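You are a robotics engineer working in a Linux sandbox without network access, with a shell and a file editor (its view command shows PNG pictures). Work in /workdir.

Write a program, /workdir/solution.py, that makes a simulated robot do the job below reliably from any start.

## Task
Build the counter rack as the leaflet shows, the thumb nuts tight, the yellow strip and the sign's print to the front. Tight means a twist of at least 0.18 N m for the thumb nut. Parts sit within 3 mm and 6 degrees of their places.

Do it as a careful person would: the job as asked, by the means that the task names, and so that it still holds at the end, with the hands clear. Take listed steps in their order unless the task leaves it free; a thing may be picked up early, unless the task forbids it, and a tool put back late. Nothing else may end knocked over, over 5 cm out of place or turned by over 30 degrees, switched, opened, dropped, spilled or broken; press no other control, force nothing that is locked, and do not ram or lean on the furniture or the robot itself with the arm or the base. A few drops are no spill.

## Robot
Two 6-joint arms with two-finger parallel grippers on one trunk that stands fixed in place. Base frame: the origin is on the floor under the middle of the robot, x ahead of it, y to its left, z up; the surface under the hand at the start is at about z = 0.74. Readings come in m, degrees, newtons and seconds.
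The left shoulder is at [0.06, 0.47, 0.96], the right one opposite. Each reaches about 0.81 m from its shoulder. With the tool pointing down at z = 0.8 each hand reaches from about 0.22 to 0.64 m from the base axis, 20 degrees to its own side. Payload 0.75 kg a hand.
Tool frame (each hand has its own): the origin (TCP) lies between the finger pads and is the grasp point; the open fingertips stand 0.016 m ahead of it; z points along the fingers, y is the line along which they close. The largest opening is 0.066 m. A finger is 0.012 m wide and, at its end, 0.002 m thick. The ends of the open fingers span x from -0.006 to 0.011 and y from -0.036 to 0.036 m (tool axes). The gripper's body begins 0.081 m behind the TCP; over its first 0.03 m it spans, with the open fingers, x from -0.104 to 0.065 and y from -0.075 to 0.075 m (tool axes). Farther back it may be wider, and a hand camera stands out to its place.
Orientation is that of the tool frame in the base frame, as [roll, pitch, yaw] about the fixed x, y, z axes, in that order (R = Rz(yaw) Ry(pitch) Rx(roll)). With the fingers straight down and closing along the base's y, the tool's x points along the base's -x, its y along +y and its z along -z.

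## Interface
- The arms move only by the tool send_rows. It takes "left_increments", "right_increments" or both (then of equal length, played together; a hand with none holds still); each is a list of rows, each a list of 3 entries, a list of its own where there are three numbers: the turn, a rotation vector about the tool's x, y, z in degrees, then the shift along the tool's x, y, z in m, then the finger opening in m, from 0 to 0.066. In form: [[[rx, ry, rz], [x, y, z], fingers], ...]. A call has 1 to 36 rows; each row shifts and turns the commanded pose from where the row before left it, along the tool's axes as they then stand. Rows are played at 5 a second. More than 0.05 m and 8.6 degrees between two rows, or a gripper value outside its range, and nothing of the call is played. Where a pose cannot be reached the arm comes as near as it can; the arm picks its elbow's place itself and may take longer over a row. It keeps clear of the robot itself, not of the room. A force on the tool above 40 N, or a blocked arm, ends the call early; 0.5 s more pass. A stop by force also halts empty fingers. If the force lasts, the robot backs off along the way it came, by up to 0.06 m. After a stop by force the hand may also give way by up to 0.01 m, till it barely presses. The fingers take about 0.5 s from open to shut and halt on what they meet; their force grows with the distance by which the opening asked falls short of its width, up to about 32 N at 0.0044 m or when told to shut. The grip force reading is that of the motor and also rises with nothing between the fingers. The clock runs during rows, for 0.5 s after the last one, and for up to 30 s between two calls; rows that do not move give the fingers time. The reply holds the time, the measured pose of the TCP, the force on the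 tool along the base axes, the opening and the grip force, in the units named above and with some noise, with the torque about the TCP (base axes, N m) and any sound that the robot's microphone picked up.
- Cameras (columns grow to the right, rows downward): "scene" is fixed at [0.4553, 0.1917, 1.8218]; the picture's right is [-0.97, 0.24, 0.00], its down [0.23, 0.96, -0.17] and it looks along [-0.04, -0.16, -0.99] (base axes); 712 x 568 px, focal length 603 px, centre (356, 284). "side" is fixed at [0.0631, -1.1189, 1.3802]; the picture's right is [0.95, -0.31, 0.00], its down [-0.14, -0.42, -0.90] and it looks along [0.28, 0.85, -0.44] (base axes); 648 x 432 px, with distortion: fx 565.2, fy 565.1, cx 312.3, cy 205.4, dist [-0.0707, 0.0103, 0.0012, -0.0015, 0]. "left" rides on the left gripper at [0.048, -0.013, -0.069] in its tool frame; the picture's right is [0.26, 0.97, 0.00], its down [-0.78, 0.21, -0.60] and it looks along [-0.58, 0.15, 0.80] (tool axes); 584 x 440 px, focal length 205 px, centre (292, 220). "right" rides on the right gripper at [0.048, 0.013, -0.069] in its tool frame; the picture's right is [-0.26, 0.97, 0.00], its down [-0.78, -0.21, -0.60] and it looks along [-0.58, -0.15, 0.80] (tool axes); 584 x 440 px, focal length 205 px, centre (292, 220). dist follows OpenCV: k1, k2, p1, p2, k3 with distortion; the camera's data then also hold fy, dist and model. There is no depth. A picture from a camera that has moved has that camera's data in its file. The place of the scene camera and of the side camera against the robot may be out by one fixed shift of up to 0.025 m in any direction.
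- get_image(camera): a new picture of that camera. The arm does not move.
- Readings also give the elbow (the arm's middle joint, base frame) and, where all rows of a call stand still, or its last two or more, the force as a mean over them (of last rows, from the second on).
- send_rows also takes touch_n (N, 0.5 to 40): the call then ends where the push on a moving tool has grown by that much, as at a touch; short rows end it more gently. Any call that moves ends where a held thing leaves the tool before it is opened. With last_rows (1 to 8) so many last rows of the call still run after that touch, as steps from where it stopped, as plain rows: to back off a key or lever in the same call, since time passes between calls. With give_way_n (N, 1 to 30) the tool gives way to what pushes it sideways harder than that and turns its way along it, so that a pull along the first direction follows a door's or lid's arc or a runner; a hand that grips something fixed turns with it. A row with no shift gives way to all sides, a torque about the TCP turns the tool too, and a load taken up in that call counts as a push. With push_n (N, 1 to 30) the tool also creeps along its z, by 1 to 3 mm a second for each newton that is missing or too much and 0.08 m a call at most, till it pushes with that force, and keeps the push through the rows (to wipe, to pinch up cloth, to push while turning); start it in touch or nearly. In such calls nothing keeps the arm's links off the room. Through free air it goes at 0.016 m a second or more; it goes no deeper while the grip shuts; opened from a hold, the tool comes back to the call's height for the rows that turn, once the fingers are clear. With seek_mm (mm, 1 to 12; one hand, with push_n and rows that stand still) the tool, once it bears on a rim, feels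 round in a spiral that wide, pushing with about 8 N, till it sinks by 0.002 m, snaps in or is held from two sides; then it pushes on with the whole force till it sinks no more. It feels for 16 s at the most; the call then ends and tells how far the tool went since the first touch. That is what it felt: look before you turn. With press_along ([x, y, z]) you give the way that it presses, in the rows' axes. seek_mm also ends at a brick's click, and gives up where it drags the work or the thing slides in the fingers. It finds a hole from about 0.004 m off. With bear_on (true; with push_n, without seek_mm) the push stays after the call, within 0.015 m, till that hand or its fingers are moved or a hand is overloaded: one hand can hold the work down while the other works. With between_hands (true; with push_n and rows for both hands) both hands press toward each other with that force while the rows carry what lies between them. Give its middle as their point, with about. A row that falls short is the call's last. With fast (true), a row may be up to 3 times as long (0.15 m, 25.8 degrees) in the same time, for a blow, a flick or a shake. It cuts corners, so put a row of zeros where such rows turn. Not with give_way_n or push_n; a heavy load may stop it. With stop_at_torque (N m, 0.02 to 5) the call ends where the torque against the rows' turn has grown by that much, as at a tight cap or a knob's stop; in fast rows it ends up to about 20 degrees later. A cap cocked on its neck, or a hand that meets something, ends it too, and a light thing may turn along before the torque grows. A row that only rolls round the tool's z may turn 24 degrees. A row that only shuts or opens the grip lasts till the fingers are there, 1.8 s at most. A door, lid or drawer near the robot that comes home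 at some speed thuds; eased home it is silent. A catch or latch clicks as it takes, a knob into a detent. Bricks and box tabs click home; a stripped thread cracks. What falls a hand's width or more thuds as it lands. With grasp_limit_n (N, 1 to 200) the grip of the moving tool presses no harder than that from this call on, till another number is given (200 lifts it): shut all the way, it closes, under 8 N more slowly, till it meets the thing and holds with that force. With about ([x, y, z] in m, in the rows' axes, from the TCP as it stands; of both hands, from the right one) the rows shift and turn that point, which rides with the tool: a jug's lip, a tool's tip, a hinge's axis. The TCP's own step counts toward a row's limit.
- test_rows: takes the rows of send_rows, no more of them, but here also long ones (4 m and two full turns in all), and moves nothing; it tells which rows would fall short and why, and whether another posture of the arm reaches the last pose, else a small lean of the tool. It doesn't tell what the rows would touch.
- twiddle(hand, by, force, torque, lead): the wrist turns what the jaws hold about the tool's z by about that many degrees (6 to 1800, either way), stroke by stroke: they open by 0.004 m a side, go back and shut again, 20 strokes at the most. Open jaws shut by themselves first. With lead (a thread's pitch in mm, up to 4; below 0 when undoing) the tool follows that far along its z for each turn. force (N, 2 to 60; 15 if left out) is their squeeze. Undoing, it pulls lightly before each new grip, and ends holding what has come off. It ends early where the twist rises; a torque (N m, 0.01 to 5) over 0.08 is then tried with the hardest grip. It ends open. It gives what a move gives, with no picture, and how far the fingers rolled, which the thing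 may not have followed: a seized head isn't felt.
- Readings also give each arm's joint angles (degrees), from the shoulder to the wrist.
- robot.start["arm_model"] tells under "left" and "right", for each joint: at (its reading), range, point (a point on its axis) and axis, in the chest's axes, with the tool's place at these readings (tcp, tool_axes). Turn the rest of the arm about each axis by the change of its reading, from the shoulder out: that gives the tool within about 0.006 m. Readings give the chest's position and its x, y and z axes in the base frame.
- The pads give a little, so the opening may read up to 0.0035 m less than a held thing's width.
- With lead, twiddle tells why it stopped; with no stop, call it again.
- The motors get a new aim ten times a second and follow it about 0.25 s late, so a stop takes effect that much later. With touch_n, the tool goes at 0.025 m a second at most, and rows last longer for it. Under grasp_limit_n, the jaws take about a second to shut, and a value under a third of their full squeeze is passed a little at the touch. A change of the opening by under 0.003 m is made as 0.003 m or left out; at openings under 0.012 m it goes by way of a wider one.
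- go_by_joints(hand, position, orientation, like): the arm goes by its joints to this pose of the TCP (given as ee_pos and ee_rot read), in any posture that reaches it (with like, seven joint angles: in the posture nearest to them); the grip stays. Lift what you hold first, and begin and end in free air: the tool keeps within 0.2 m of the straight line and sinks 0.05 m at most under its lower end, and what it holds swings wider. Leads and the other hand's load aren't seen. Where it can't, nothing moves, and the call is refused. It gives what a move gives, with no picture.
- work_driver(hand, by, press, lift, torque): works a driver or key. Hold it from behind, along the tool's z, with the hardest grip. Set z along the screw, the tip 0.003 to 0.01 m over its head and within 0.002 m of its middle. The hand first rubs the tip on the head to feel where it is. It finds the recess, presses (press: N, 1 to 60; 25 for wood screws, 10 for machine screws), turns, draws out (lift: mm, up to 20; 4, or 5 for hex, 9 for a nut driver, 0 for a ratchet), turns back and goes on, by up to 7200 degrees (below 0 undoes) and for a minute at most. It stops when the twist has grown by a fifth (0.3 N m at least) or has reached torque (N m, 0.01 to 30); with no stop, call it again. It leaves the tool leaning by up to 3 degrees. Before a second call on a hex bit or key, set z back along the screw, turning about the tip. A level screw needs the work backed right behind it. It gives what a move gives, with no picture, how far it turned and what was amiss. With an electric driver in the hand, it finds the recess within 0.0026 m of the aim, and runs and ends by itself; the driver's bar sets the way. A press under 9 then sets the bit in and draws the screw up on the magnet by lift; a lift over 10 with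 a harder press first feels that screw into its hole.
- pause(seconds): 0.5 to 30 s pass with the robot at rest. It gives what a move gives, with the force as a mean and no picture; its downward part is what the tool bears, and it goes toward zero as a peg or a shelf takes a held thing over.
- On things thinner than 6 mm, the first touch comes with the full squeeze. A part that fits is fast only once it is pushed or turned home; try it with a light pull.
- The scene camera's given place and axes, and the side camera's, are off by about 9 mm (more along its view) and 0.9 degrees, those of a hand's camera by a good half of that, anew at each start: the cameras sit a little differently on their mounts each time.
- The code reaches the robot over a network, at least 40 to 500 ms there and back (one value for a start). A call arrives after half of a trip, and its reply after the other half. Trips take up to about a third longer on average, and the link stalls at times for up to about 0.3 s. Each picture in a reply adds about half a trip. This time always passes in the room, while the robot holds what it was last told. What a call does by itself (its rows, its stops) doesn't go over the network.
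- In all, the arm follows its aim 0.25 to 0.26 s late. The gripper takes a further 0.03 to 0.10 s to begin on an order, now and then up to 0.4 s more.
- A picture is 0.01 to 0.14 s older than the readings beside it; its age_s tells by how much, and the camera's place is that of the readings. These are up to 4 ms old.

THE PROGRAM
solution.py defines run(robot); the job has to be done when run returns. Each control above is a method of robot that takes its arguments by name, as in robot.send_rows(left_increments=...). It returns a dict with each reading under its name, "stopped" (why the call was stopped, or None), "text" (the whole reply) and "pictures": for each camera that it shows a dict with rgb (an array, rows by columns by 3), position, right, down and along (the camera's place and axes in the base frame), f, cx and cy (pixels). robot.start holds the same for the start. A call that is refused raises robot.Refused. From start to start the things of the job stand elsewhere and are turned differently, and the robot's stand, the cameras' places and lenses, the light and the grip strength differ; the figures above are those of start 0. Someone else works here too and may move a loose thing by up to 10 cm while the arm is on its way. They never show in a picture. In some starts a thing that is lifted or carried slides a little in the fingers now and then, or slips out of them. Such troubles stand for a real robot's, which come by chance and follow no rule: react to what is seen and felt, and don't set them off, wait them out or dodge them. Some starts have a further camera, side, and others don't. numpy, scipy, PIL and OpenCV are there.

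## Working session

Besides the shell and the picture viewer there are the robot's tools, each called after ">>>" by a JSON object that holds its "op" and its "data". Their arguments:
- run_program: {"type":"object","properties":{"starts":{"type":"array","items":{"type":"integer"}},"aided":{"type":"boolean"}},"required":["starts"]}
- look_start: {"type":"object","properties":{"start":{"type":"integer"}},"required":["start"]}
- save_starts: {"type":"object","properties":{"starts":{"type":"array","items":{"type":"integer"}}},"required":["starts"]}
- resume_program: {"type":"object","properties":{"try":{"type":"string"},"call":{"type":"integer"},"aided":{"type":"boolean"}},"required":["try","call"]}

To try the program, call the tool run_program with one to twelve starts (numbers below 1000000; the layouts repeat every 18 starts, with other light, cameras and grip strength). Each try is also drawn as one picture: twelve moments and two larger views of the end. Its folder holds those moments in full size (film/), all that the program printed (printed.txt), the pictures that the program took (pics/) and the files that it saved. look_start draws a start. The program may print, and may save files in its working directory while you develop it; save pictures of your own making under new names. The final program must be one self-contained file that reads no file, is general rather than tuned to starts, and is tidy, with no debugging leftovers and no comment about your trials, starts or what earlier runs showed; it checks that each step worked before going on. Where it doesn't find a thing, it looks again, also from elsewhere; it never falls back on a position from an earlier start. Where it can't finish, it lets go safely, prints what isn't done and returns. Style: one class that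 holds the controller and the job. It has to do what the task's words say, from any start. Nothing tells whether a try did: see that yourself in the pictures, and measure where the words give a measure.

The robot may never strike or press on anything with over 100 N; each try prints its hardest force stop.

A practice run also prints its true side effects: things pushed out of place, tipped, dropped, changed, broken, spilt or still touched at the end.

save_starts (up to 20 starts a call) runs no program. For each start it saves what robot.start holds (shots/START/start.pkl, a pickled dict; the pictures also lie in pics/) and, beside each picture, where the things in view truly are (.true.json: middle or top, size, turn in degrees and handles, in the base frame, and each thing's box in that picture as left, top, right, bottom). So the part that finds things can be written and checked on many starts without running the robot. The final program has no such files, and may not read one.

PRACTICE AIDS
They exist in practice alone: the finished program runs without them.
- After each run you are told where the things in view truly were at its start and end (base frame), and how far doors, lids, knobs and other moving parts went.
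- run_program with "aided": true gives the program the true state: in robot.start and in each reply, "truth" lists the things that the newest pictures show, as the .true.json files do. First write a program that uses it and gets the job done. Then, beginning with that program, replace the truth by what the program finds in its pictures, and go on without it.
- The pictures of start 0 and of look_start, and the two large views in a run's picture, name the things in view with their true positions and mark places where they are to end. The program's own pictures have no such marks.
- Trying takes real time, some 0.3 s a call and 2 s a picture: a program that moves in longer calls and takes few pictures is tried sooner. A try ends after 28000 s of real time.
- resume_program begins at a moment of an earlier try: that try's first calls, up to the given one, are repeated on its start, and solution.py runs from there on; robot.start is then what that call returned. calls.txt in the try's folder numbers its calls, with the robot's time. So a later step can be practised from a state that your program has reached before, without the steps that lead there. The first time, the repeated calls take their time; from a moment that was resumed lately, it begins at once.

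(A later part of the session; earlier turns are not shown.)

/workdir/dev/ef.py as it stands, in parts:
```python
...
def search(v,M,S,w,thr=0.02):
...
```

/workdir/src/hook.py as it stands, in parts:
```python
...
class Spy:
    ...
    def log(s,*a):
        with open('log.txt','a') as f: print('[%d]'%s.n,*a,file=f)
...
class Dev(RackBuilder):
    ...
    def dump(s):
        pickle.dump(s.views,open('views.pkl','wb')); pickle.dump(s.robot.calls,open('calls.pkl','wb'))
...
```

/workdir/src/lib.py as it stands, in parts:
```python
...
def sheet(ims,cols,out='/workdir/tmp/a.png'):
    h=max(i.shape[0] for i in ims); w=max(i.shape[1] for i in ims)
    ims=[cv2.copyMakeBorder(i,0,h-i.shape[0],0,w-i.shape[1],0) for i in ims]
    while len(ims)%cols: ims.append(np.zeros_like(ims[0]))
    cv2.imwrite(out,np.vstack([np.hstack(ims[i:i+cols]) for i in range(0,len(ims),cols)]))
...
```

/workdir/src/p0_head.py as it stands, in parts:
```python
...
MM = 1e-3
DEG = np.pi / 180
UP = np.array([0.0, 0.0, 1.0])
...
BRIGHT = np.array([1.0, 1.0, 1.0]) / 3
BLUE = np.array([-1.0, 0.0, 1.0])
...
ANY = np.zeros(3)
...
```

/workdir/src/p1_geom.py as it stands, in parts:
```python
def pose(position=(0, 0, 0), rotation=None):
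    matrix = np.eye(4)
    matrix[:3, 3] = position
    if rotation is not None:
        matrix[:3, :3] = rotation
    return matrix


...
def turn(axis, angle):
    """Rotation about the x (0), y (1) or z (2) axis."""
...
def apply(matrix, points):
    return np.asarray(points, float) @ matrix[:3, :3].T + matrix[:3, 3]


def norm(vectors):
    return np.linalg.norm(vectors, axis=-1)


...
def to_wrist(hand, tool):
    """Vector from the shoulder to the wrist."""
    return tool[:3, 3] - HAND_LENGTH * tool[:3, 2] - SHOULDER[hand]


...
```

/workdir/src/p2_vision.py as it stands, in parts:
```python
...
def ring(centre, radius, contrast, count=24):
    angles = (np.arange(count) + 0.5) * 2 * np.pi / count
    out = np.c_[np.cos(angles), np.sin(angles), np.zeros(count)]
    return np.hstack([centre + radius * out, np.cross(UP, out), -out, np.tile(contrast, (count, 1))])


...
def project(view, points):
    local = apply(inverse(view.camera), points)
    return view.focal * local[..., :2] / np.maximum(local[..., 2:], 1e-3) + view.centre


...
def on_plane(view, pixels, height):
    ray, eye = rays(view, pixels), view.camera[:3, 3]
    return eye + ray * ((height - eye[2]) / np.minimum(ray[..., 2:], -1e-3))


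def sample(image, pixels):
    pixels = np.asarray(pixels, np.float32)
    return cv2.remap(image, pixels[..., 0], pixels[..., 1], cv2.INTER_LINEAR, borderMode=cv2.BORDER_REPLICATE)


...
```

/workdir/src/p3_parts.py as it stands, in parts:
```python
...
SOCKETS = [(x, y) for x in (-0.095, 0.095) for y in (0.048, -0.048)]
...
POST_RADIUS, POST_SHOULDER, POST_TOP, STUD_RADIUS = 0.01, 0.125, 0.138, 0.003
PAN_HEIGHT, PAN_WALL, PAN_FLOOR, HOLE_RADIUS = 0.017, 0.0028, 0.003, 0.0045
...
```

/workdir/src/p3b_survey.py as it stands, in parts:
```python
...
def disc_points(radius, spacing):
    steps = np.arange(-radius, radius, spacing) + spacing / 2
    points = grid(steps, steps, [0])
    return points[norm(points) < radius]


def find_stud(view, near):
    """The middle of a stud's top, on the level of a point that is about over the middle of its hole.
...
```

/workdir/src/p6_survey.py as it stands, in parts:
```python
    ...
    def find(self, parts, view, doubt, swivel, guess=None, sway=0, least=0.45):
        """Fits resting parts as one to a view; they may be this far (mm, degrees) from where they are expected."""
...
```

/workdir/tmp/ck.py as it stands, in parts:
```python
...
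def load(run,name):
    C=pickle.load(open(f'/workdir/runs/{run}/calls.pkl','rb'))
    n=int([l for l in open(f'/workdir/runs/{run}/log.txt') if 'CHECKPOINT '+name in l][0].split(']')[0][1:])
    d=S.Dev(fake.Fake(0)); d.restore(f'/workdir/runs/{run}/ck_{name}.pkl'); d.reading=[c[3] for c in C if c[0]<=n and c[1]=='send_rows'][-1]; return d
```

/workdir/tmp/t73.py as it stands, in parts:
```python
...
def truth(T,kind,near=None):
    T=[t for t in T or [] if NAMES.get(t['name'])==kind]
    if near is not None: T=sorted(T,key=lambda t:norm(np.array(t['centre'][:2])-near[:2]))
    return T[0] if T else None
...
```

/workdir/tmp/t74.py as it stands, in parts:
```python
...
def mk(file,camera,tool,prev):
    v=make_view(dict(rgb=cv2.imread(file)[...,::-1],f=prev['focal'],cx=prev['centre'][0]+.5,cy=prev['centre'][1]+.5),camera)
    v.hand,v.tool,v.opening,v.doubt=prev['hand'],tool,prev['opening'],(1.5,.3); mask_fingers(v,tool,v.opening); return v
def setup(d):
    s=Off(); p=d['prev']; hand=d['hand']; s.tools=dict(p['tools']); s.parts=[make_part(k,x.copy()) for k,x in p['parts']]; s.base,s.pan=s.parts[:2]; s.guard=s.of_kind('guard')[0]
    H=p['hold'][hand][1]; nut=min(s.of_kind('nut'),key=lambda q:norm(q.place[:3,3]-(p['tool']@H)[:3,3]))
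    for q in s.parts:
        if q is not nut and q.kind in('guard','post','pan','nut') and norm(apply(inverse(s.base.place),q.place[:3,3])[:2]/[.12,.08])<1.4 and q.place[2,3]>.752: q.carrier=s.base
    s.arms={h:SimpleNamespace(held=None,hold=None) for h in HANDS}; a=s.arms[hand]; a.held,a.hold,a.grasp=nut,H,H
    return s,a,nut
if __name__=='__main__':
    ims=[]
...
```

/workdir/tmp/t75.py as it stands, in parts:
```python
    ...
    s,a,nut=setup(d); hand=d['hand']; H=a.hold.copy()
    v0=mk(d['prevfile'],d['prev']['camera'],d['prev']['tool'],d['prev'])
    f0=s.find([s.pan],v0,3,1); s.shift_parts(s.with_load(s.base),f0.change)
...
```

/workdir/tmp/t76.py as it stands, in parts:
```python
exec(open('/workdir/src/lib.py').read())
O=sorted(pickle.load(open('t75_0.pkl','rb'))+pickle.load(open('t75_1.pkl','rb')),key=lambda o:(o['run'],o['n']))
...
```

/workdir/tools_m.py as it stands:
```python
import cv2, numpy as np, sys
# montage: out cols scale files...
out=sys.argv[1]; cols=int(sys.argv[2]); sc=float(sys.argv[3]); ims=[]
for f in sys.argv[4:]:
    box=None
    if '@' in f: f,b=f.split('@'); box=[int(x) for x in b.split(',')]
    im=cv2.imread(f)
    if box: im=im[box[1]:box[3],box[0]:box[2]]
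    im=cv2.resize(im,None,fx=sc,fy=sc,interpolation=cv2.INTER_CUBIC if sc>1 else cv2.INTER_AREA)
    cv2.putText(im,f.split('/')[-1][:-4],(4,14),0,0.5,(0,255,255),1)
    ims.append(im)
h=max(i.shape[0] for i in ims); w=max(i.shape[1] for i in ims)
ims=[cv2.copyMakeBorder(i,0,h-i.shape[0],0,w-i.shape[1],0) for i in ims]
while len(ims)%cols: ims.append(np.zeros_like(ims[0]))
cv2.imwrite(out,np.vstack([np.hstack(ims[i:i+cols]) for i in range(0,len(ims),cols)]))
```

```bash
cd /workdir/tmp; cat > t77.py <<'E'
exec(open('t73.py').read().split("if __name__")[0])
D=pickle.load(open('dips.pkl','rb')); R=[]; run=None
for d in D:
    if d['run']!=run: run=d['run']; C={c[0]:c for c in pickle.load(open(f'/workdir/runs/{run}/calls.pkl','rb'))}; L=open(f'/workdir/runs/{run}/log.txt').read()
    h=d['hand']; k=int(re.search(r'\[%d\] LOWER (\d)'%(d['n']-1),L).group(1))
    seq=[C[n][3] for n in range(d['n']-1-k,d['n'])]
    z=[r[h+'_ee_pos'][2]*1e3 for r in seq]; F=[r.get(h+'_mean force',r[h+'_wrist_force'])[2] for r in seq]
    R.append((run,d['n'],h,round(d['zt']-890,1),np.round(np.array(z[0])-z[1:],1),np.round(F,1),round(norm(to_wrist(h,d['tool'])),3),np.round(seq[-1][h+'_wrist_force'][:2])))
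F0=np.array([r[5][0] for r in R]); print('free',np.percentile(F0,[0,5,25,50,75,95,100]))
print([k for k in seq[-1] if 'force' in k])
for r in R:
    if r[6]>.574 or r[5][-1]-r[5][0]<6: print(*r)
E
python3 t77.py; grep -n "def lag" -A12 ../src/p1_geom.py
```

```text
free [-4.     0.57   3.075  4.1    4.5    5.265 21.2  ]
['left_wrist_force', 'left_mean force', 'left_gripper_force', 'right_wrist_force', 'right_mean force', 'right_gripper_force']
035_start20 543 right 0.1 [8.9] [1.4 4.9] 0.569 [-4. -5.]
035_start20 625 right 0.1 [9.1] [4.6 8.6] 0.511 [-2. -1.]
035_start36 367 left -2.6 [ 9.4 13.8] [4.5 4.4 3.5] 0.561 [ 1. -1.]
035_start46 561 right 4.3 [5.7] [4.4 8.2] 0.581 [4. 5.]
035_start46 570 right 4.3 [3.6] [-1.4 11. ] 0.582 [14. 16.]
035_start46 578 right 1.3 [8.5] [4.4 5.1] 0.584 [12. 14.]
035_start57 333 left 4.4 [4.5] [4.3 9.9] 0.569 [-1.  1.]
035_start57 341 left 0.1 [8.7] [4.6 9.5] 0.566 [-4.  4.]
035_start57 568 right 0.1 [9.6] [4.5 9.1] 0.518 [2. 4.]
035_start59 666 right 0.1 [10.3] [4.8 8.9] 0.52 [3. 4.]
035_start62 512 right 4.1 [8.3 9.8] [ 4.6  4.4 14. ] 0.575 [7. 7.]
035_start62 519 right 0.1 [8.8] [ 4.7 14. ] 0.577 [4. 5.]
035_start63 449 right 8.7 [1.8] [-4.   2.9] 0.589 [12. 21.]
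035_start63 456 right 5.7 [6.9] [ 4.4 -0.6] 0.59 [3. 5.]
035_start67 504 right 6.7 [4.7] [4.3 1.2] 0.583 [2. 2.]
035_start67 513 right 4.7 [7.5] [4.6 1.4] 0.584 [12. 13.]
035_start69 415 left 0.1 [8.9] [3.6 8.7] 0.497 [-3.  2.]
035_start71 491 left 0.1 [9.9] [4.4 8.9] 0.499 [ 1. -3.]
035_start71 560 right 4.1 [6.] [1.1 4.7] 0.574 [4. 3.]
035_start71 608 right 0.8 [10.] [ 7.8 10.7] 0.551 [-4. -5.]
035_start71 615 right -0.2 [11.9] [3.8 5.8] 0.55 [2. 2.]
035_start71 621 right 2.8 [11.4] [4.  3.6] 0.552 [1. 2.]
036_start29 630 right 0.1 [7.2] [ 4.6 15.2] 0.575 [12. 12.]
036_start29 700 right 0.1 [9.6] [3.9 7.2] 0.52 [1. 2.]
036_start44 506 right 3.7 [4.3] [ 5. 18.] 0.576 [12. 12.]
036_start44 516 right 0.1 [9.] [ 4.4 15.1] 0.577 [11. 11.]
036_start47 354 left -5.3 [ 9.9 15.2] [5.3 5.1 4.9] 0.551 [ 4. -3.]
036_start50 493 right 10.0 [2.1] [-0.5  2.2] 0.591 [14. 21.]
036_start50 501 right 8.7 [6.2] [3.1 2. ] 0.589 [13. 21.]
036_start50 509 right 7.7 [7.6] [3.1 2.5] 0.589 [13. 19.]
036_start55 605 right 0.1 [5.4] [21.2 24.5] 0.557 [8. 3.]
036_start55 613 right 3.5 [1.6] [18.7 24.1] 0.558 [10.  8.]
036_start55 621 right -1.9 [8.3] [12.1 15.7] 0.541 [6. 9.]
036_start56 526 right 0.1 [8.7] [ 1.2 11.8] 0.576 [6. 8.]
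036_start58 486 right 0.1 [9.8] [2.4 8.3] 0.572 [-2. -2.]
036_start60 368 left 0.1 [10.5] [4.5 8.3] 0.496 [ 2. -2.]
036_start60 600 right 0.1 [9.8] [4.2 7.5] 0.529 [0. 2.]
036_start61 466 right 4.1 [6.3] [2.8 8.8] 0.581 [ 8. 10.]
036_start61 475 right 0.1 [8.9] [ 3.8 11.4] 0.581 [10. 11.]
036_start71 379 left 0.1 [9.] [ 5.1 10.7] 0.563 [ 2. -4.]
114:def lag(q, way):
115-    """How far each joint's aim has to lead for the joint to move forwards (1) or backwards (-1)."""
116-    lean = q[1] / DEG
117-    ahead = np.array([0.16, -0.007 * lean, 0.25, 0.22, 0.3, 0.18])
118-    behind = np.array([-0.19, -1.85 - 0.027 * lean, -0.85, -0.12, -0.38, -0.18])
119-    return ((ahead + behind) / 2 + way * (ahead - behind) / 2) * DEG
120-
121-
122-def pointing(hand, position, yaw, tilt=0.0):
123-    """Tool pose with the fingers down, its x at this heading, then tilted away from the shoulder."""
124-    outward = heading(np.asarray(position) - SHOULDER[hand])
125-    lean = turn(2, outward) @ turn(1, -tilt) @ turn(2, -outward)
126-    return pose(position) @ lean @ turn(2, yaw) @ turn(0, np.pi)
```

```bash
cd /workdir/runs; for r in 036_start47 035_start36; do awk '/===== nut 1/{f=1} f' $r/log.txt | cut -c1-200 | awk '/PICK/{n++} {a[NR]=$0} /FAULT/{for(i=NR-11;i<=NR;i++)print a[i]; c=NR} c&&NR>c&&NR<c+22&&!/SURVEY/{print} c&&NR>c+22{exit}'; echo; done; ls 036_start47/s3*.jpg 035_start36/s3*.jpg
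```

```text
[335] PICK nut left cost 0.4 lean 0 0 [-58.  44.  50.  -0.  86. -43.] [-43.  36.  63.  -0.  81.  17.] to [0.4429 0.1168 0.8898]
[337]   fit ['left'] nut 25 0.93 strain 0.7 [-2.2  0.5  0.1  0.  -0.  -0. ] sd [0.8 0.3 1.4]
[339] settle left True 1 [-0.9 -0.6 -1.4] -> [ 0.4  0.3 -0.3] [-0.2 -0.   0.1]
[343]   fit ['left'] nut 23 1.0 strain 0.7 [ 0.2  0.1 -0.4  0.2  0.9 -0. ] sd [0.6 0.4 0.8]
[343]   held [ 0.7 -0.   0.5  0.2 -0.8  0. ] open 0.0264 [([0.352, 0.0, 0.915], -138.0, 0, [0.9, 0.931])]
[345]   fit ['left'] nut 22 0.92 strain 1.1 [ 0.7 -0.3 -0.7 -0.8  0.4 -0. ] sd [0.6 0.4 0.9]
[345]   fit ['left'] pan 134 0.63 strain 2.2 [-0.3  0.3  1.   0.  -0.8  0.4] sd [0.3 0.3 0.8]
[345]   stud [3.4 0.8 0. ]
[351] settle left True 5 [-0.2  1.7 -4.5] -> [0.2 0.1 0. ] [-0.1  0.2 -0.2]
[353] LOWER 2 of 2 15.2 F [3.5, -2.6, 4.7]
[354] DIP top [451.9 121.8 893.5] rest [  0.    0.6 -10.2] F [3.5, -2.6, 4.7] (array([-99. ,  58.7, 160. ]), 'tilt', 1, 'yaw', -94, [0.884, 0.916])
[354] FAULT the nut doesn't meet the stud ['fit_nut', 'start_nut', 'slip_on']
[361]   fit ['left'] nut 18 0.78 strain 0.8 [ 0.5 -0.2 -0.7 -0.2 -0.1  0. ] sd [0.6 0.4 0.9]
[361]   fit ['left'] nut 17 0.81 strain 1.8 [ 1.4  0.  -3.1 -0.8  6.3 -0. ] sd [0.8 0.5 2. ]
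[361]   fit ['left'] nut 21 0.91 strain 0.8 [-0.2 -0.4 -2.3 -0.7 -0.2  0. ] sd [1.  0.4 1.7]
[361]   fit ['left'] nut 22 0.92 strain 1.0 [-0.9 -0.7  2.1 -0.9 -1.3  0. ] sd [1.  0.5 1.6]
[361]   fit ['left'] nut 21 0.88 strain 2.6 [-1.2 -0.9  7.1 -1.  -2.2  0. ] sd [1.1 0.5 1.7]
[361]   fit ['left'] nut 9 0.31 strain 2.1 [-5.  -1.8  4.6 -2.4 -0.   0. ] sd [1.6 0.8 2.7]
[361]   fit ['left'] pan 141 0.61 strain 0.9 [-2.  -0.6 -0.7 -0.  -0.1  0.2] sd [0.2 0.2 0.6]
[361]   stud [-1.8  0.3  0. ]
[363] settle left True 1 [-0.6  0.  -0.6] -> [ 0.3  0.2 -0.3] [ 0.  -0.1  0.1]
[365] LOWER 2 of 2 8.6 F [10.7, -9.9, 17.0]
[366] DIP top [446.3 120.8 893. ] rest [ 2.4 -1.4 -4. ] F [10.7, -9.9, 17.0] (array([-100.,   52.,  169.]), 'tilt', 2, 'yaw', -93, [0.893, 0.925])
[369]   fit ['left'] nut 22 0.92 strain 0.8 [ 0.3 -0.7  0.2 -0.9 -0.5  0. ] sd [0.6 0.4 0.8]
[369]   fit ['left'] pan 130 0.58 strain 0.5 [-0.5 -0.3  0.6 -0.  -0.1  0.3] sd [0.3 0.3 0.8]
[369]   stud [-0.1 -1.8  0. ]
[370] settle left True 0 [0.2 0.4 0. ] -> [0.2 0.4 0. ] [0.1 0.3 0.1]
[371] LOWER 1 of 1 9.2 F [8.0, -6.3, 13.2]
[372] DIP top [441.2 116.1 889.2] rest [ 1.2 -0.6 -4.1] F [8.0, -6.3, 13.2] (array([-94.2,  48.7, 165. ]), 'tilt', 1, 'yaw', -94, [0.89, 0.921])
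[375]   fit ['left'] nut 24 0.62 strain 0.8 [ 0.6  1.   0.3  0.  -0.   0. ] sd [0.7 0.3 1.2]
[375]   regrip z [ 0.0004 -0.0003  0.034 ] F [-13.4, 12.7, -2.9] T 0.02
[377] settle left True 1 [ 0.8 -0.8  2.9] -> [0.6 0.7 0.4] [-0.1  0.   0.1]

[352] PICK nut left cost 0.5 lean 0 0 [-58.  44.  50.   0.  86. -43.] [-42.  40.  56.  -0.  85.  18.] to [0.458  0.1101 0.891 ]
[354]   fit ['left'] nut 27 1.0 strain 0.2 [-0.6 -0.1  0.2  0.  -0.  -0. ] sd [0.7 0.2 1.4]
[355] settle left True 0 [ 0.5  0.5 -1.2] -> [ 0.5  0.5 -1.2] [0.2 0.1 0.1]
[359]   fit ['left'] nut 23 1.0 strain 0.9 [-0.9  0.   0.7  0.3  0.4  0. ] sd [0.5 0.4 0.8]
[359]   held [-0.4  0.1 -2.3  0.3 -0.5 -0. ] open 0.0264 [([0.35, 0.002, 0.919], 180.0, 0, [0.903, 0.934])]
[361]   fit ['left'] nut 20 0.87 strain 0.8 [-0.9  0.1  0.4  0.5  0.1  0. ] sd [0.6 0.4 0.8]
[361]   fit ['left'] pan 133 0.7 strain 1.1 [-1.   0.  -1.8  0.2  0.2  0.3] sd [0.3 0.3 0.7]
[361]   stud [3.6 0.5 0. ]
[364] settle left True 2 [-0.1  1.8 -2.3] -> [ 0.2 -0.1  0.9] [-0.1 -0.2 -0.1]
[366] LOWER 2 of 2 13.8 F [0.8, -0.6, 4.1]
[367] DIP top [467.3 115.3 893.7] rest [-0.1  0.6 -7.9] F [0.8, -0.6, 4.1] (array([-100.3,   58.1,  163. ]), 'tilt', 0, 'yaw', -132, [0.887, 0.918])
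[367] FAULT the nut doesn't meet the stud ['fit_nut', 'start_nut', 'slip_on']
[374]   fit ['left'] nut 21 0.91 strain 0.6 [-0.6  0.  -0.2  0.2  0.9  0. ] sd [0.5 0.4 0.8]
[374]   fit ['left'] pan 141 0.75 strain 0.7 [ 0.5  0.  -0.5  0.1  0.2  0.1] sd [0.2 0.3 0.7]
[374]   stud [-1.8 -0.9  0. ]
[377] settle left True 2 [-0.  -0.5  1.3] -> [ 0.1 -0.4 -2.1] [ 0.1  0.1 -0.1]
[378] LOWER 1 of 2 3.8 F [12.1, -12.6, 17.7]
[379] DIP top [461.6 113.9 893.9] rest [ 2.4 -1.9 -0.9] F [12.1, -12.6, 17.7] (array([-97. ,  52.7, 169. ]), 'tilt', 1, 'yaw', -135, [0.894, 0.925])
[382]   fit ['left'] nut 21 0.95 strain 0.6 [-0.6  0.1 -0.2  0.1  1.1 -0. ] sd [0.5 0.4 0.8]
[382]   fit ['left'] pan 136 0.69 strain 0.6 [-0.4 -0.7  0.   0.1  0.1  0.2] sd [0.2 0.2 0.6]
[382]   stud [-0.4 -1.6  0. ]
[385] settle left True 2 [-0.6 -0.5  2.5] -> [-0.  -0.2 -0.2] [ 0. -0. -0.]
[386] LOWER 1 of 1 8.8 F [9.3, -9.0, 13.6]
[387] DIP top [456.  110.3 893. ] rest [ 1.1 -0.8 -4. ] F [9.3, -9.0, 13.6] (array([-92.6,  48.7, 165. ]), 'tilt', 1, 'yaw', -136, [0.89, 0.921])
[391]   fit ['left'] nut 34 0.87 strain 0.6 [ 0.7  0.1  0.4  0.  -0.   0. ] sd [0.6 0.3 1.1]
[391]   regrip z [ 0.0004 -0.0007  0.035 ] F [17.3, -17.3, 1.5] T 0.02
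[393] settle left True 1 [ 0.8 -0.6  2.5] -> [-0.6  1.2 -0.3] [ 0.1 -0.3 -0.3]
[395]   regrip z [-0.0002  0.0006  0.0323] F [-1.4, 1.1, 11.8] T 0.05
[396] settle left True 0 [-0.3 -0.2  0.1] -> [-0.3 -0.2  0.1] [ 0.  -0.1 -0.4]
[398]   regrip z [0.     0.0009 0.0328] F [12.4, -11.7, 19.5] T 0.05
[399] settle left True 0 [0.1 0.7 0.3] -> [0.1 0.7 0.3] [ 0.3 -0.4 -0.5]
[401]   regrip z [-0.001   0.0009  0.033 ] F [2.6, -2.5, 14.5] T 0.08

035_start36/s361.jpg
035_start36/s374.jpg
035_start36/s382.jpg
036_start47/s345.jpg
036_start47/s361.jpg
036_start47/s369.jpg
```

```bash
cd /workdir; python3 tools_m.py tmp/o.png 6 0.8 runs/035_start36/s3*.jpg runs/036_start47/s3*.jpg; grep -B4 "top pan isn't" runs/036_start47/log.txt | cut -c1-170; cat runs/03[56]_start*/log.txt | grep "\] *stud" | awk -F'[][]' '{print $4}' | awk '{printf "%.0f ", sqrt($1*$1+$2*$2)*10}' | tr ' ' '\n' | sort -n | awk '{a[NR]=$1} END{for(p=10;p<=100;p+=10) printf "%d ", a[int(NR*p/100)]; print ""}'
```

```text
[449]   fit ['left'] nut 22 1.0 strain 0.4 [ 0.3  0.1 -0.3  0.1 -0.2 -0. ] sd [0.6 0.3 0.8]
[449]   held [ 0.5 -0.1  1.2  0.1  0.6  0. ] open 0.0264 [([0.351, -0.001, 0.916], -114.0, 0, [0.901, 0.932])]
[451]   fit ['left'] nut 23 0.96 strain 0.9 [ 0.8 -0.5 -0.4 -0.5  0.3  0. ] sd [0.6 0.4 0.8]
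[451]   fit ['left'] pan 164 0.42 strain 0.8 [-0.  -0.4 -1.2 -0.2  0.1 -0.4] sd [0.2 0.2 0.5]
[451] FAULT the top pan isn't where it was ['fit_nut', 'start_nut', 'slip_on', 'sight_stud']
9 12 15 17 19 21 25 28 33 45 
```

View /workdir/tmp/o.png

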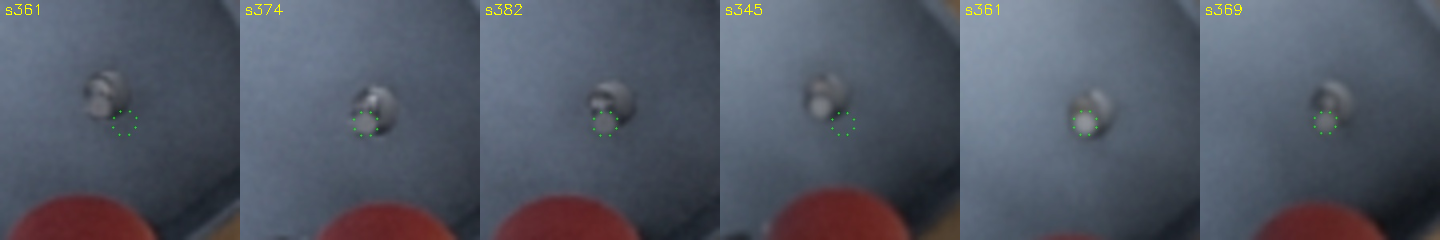

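```bash
cd /workdir/tmp; cat > t78.py <<'E'
exec(open("t74.py").read().rsplit("if __name__",1)[0])
out=[]
for d in D[int(sys.argv[1])::2]:
    s,a,nut=setup(d); hand=d['hand']
    v=mk(d['prevfile'],d['prev']['camera'],d['prev']['tool'],d['prev'])
    f=s.find([s.pan],v,3,1,least=.3); k=np.argmin([norm(apply(f.place,(*q,0))[:2]-d['top'][:2]/1e3) for q in SOCKETS])
    near=apply(f.place,(*SOCKETS[k],POST_TOP-POST_SHOULDER))
    u=project(v,near).astype(int); x0,y0=u-40
    c=SimpleNamespace(rgb=v.rgb[y0:y0+80,x0:x0+80].copy(),tone=v.tone[y0:y0+80,x0:x0+80].copy(),camera=v.camera,focal=v.focal,centre=v.centre-[x0,y0])
    P=truth(d['truth'],'post',near); T=truth(d['truth'],'pan')
    out.append(dict(run=d['run'],n=d['prev']['n'],view=c,near=near,share=f.share,count=f.count,used=d['top'][2]/1e3,true=np.array(P['centre'][:2])-apply(pose(T['centre'])@turn(2,T['yaw']*DEG),(*SOCKETS[k],0))[:2]))
pickle.dump(out,open('t78_%s.pkl'%sys.argv[1],'wb'))
E
python3 t78.py 0 & python3 t78.py 1; wait; cat > t79.py <<'E'
exec(open('/workdir/src/lib.py').read())
O=sorted(pickle.load(open('t78_0.pkl','rb'))+pickle.load(open('t78_1.pkl','rb')),key=lambda o:(o['run'],o['n']))
def crop(o,pts,chan=None,sc=4,r=20):
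    v=o['view']; im=v.rgb[...,::-1]
    if chan is not None:
        t=v.tone@chan; im=np.repeat(np.clip(128+(t-np.median(t[25:55,25:55]))*500,0,255).astype(np.uint8)[...,None],3,2)
    else: im=np.clip(im*(110/np.median(im[25:55,25:55])),0,255).astype(np.uint8)
    im=cv2.resize(np.ascontiguousarray(im[40-r:40+r,40-r:40+r]),None,fx=sc,fy=sc,interpolation=cv2.INTER_CUBIC)
    for (p,rad),col in zip(pts,((0,255,0),(0,0,255),(255,255,0))):
        for q in project(v,ring(p,rad*MM,ANY,10)[:,:3]): cv2.circle(im,tuple(((q-(40-r)+.5)*sc).astype(int)),1,col,-1)
    return im
if __name__=='__main__':
    print(np.percentile([o['share'] for o in O],[0,1,5,25,50]).round(2))
    S=O[::6]; ims=[]
    for o in S: ims+=[crop(o,[(find_stud(o['view'],o['near']),2.4),(o['near']-.01*UP,4.5)],sc=3),crop(o,[],-BLUE,sc=3)]
    sheet(ims,12)
E
python3 t79.py
```

```text
[0.48 0.51 0.55 0.64 0.7 ]
```

View /workdir/tmp/a.png

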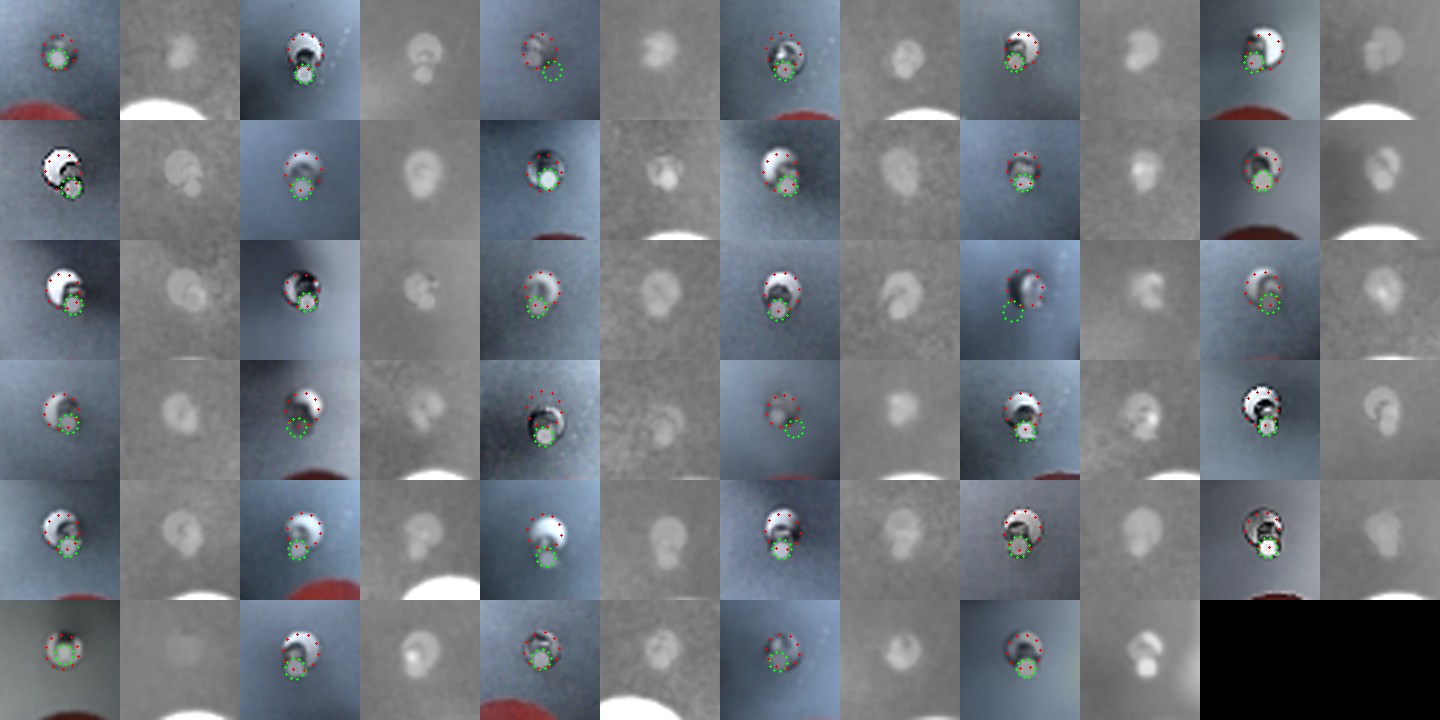

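```bash
cd /workdir/tmp; cat > t80.py <<'E'
exec(open("t79.py").read().rsplit("if __name__",1)[0])
def find2(view, near, w1=1., w2=.5, pull=0.008):
    light, grey = ((view.tone @ contrast).astype(np.float32) for contrast in (BRIGHT - BLUE / 2, -BLUE))
    circle = ring(np.zeros(3), MM, ANY)[:, :3]
    offsets, cells = disc_points(3.1 * MM, 0.12 * MM), disc_points(4.3 * MM, 0.4 * MM)
    jut = (POST_TOP - POST_SHOULDER - PAN_FLOOR) * UP
    def around(image, spots, radius):
        return sample(image, project(view, spots[:, None] + radius * circle))
    holes = near - jut + offsets
    rims = (np.tanh(np.abs(around(light, holes, 4.2) - around(light, holes, 5.6)) / 0.15)
            + w1*np.tanh((around(grey, holes, 3.6) - around(grey, holes, 6)) / 0.1)).mean(1)
    hole = holes[np.argmax(rims - (norm(offsets) / 0.008) ** 2)]
    tops, gap = hole + jut + offsets, on_plane(view, project(view, hole), near[2])
    core, inner, outer = (around(light, tops, radius) for radius in (0.6, 1.6, 2.9))
    metal = np.tanh((around(grey, tops, 1.6) - np.median(around(grey, hole[None], 8))) / 0.06).mean(1)
    discs = np.tanh((inner - outer) / 0.15).mean(1) - 3 * np.hstack([core, inner]).std(1) + w2*metal-(norm(offsets)/pull)**2
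    tones = sample(light, project(view, gap + cells[None]))[0]
    away, slant = gap + cells - tops[:, None], 1.3 * (gap - hole - jut)
    along = np.clip(away @ slant / (slant @ slant + 1e-9), 0, 1)
    shoulder = norm(away - along[..., None] * slant) > STUD_RADIUS
    signs = np.where(shoulder, 1, -1) * (norm(away) > 2.4 * MM)
    return tops[np.argmax(discs + 0.9 * signs @ (tones - tones.mean()) / (tones.std() + 1e-3) / len(cells))],hole
ims=[]; E=[]
for o in O:
    if o['run']=='035_start71' and 600<o['n']<625: continue
    a=find_stud(o['view'],o['near']); b,h=find2(o['view'],o['near'],*map(float,sys.argv[1:]))
    E.append([norm((x-o['near'])[:2]-o['true'])*1e3 for x in(a,b)])
    if norm(a-b)>.6*MM: ims.append(crop(o,[(b,2.4),(a,2.4)],sc=4,r=18))
print(len(ims),np.percentile(E,[25,50,75,90,95,100],axis=0).T.round(1)); sheet(ims[:40],10)
E
python3 t80.py 1 .5 .008
```

```text
12 [[0.7 1.1 1.8 2.8 3.8 5.9]
 [0.7 1.1 1.7 2.3 3.2 5.3]]
```

View /workdir/tmp/a.png

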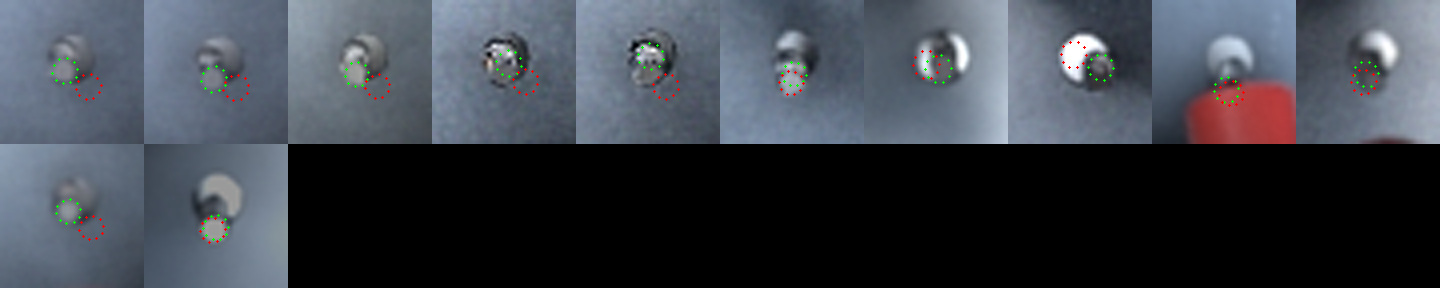

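```bash
cd /workdir/tmp; cat > t81.py <<'E'
exec(open("t80.py").read().split("ims=[]; E=[]")[0])
R=[]
for o in O:
    if o['run']=='035_start71' and 600<o['n']<625: continue
    b,h=find2(o['view'],o['near'],*map(float,sys.argv[1:]))
    R.append((norm((b-h)[:2]-o['true'])*1e3,o,b,h))
R.sort(key=lambda r:-r[0]); print(np.percentile([r[0] for r in R],[25,50,75,90,95,100]).round(1))
for r in R[:20]: print(r[1]['run'],r[1]['n'],round(r[0],1),((r[2]-r[3])[:2]*1e3).round(1),(r[1]['true']*1e3).round(1),round(r[1]['near'][2]*1e3,1))
sheet([crop(o,[(b,2.4),(h,4.5)],sc=4,r=18) for e,o,b,h in R[:20]],10)
E
python3 t81.py 1 .5 .008
```

```text
[0.7 1.1 1.7 2.3 3.  5.4]
035_start69 552 5.4 [ 2.2 -1.4] [-2.  2.] 892.1
036_start44 426 5.1 [2.6 0.9] [-1.7 -1.8] 893.2
036_start29 403 5.0 [ 2.4 -1.1] [-1.7  1.9] 893.5
035_start71 600 4.7 [2.  1.9] [-2.7  1.1] 894.8
035_start57 327 3.9 [-2.2  2.1] [-0.5 -1.4] 893.7
035_start71 591 3.7 [3.  0.9] [-0.7  0.1] 894.2
036_start55 616 3.6 [2.  1.9] [ 3.  -1.6] 894.0
035_start62 425 3.5 [0.6 2.5] [-0.7 -0.8] 893.1
036_start29 411 3.4 [ 1.  -0.3] [-1.7  1.9] 892.8
036_start71 667 3.1 [0.3 3.1] [-0.  0.] 891.6
036_start71 673 3.1 [1.2 2.8] [-0.  0.] 891.3
035_start67 402 3.0 [2.5 0.7] [-0. -1.] 892.3
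036_start29 380 3.0 [-0.3  0.2] [-1.7  2.9] 893.4
035_start57 426 2.7 [ 1.5 -2.7] [ 2.3 -0.1] 893.1
036_start47 361 2.6 [-0.8 -0.4] [-3.  1.] 893.2
035_start46 573 2.6 [2.4 1. ] [0. 0.] 894.5
035_start67 430 2.5 [3.  0.8] [ 0.7 -0.1] 892.3
036_start55 698 2.5 [ 2.1 -0.2] [4.  1.4] 893.9
035_start67 422 2.4 [ 3.1 -0.3] [ 0.7 -0.1] 892.2
036_start44 338 2.4 [0.1 1.2] [-1.7  2.9] 894.0
```

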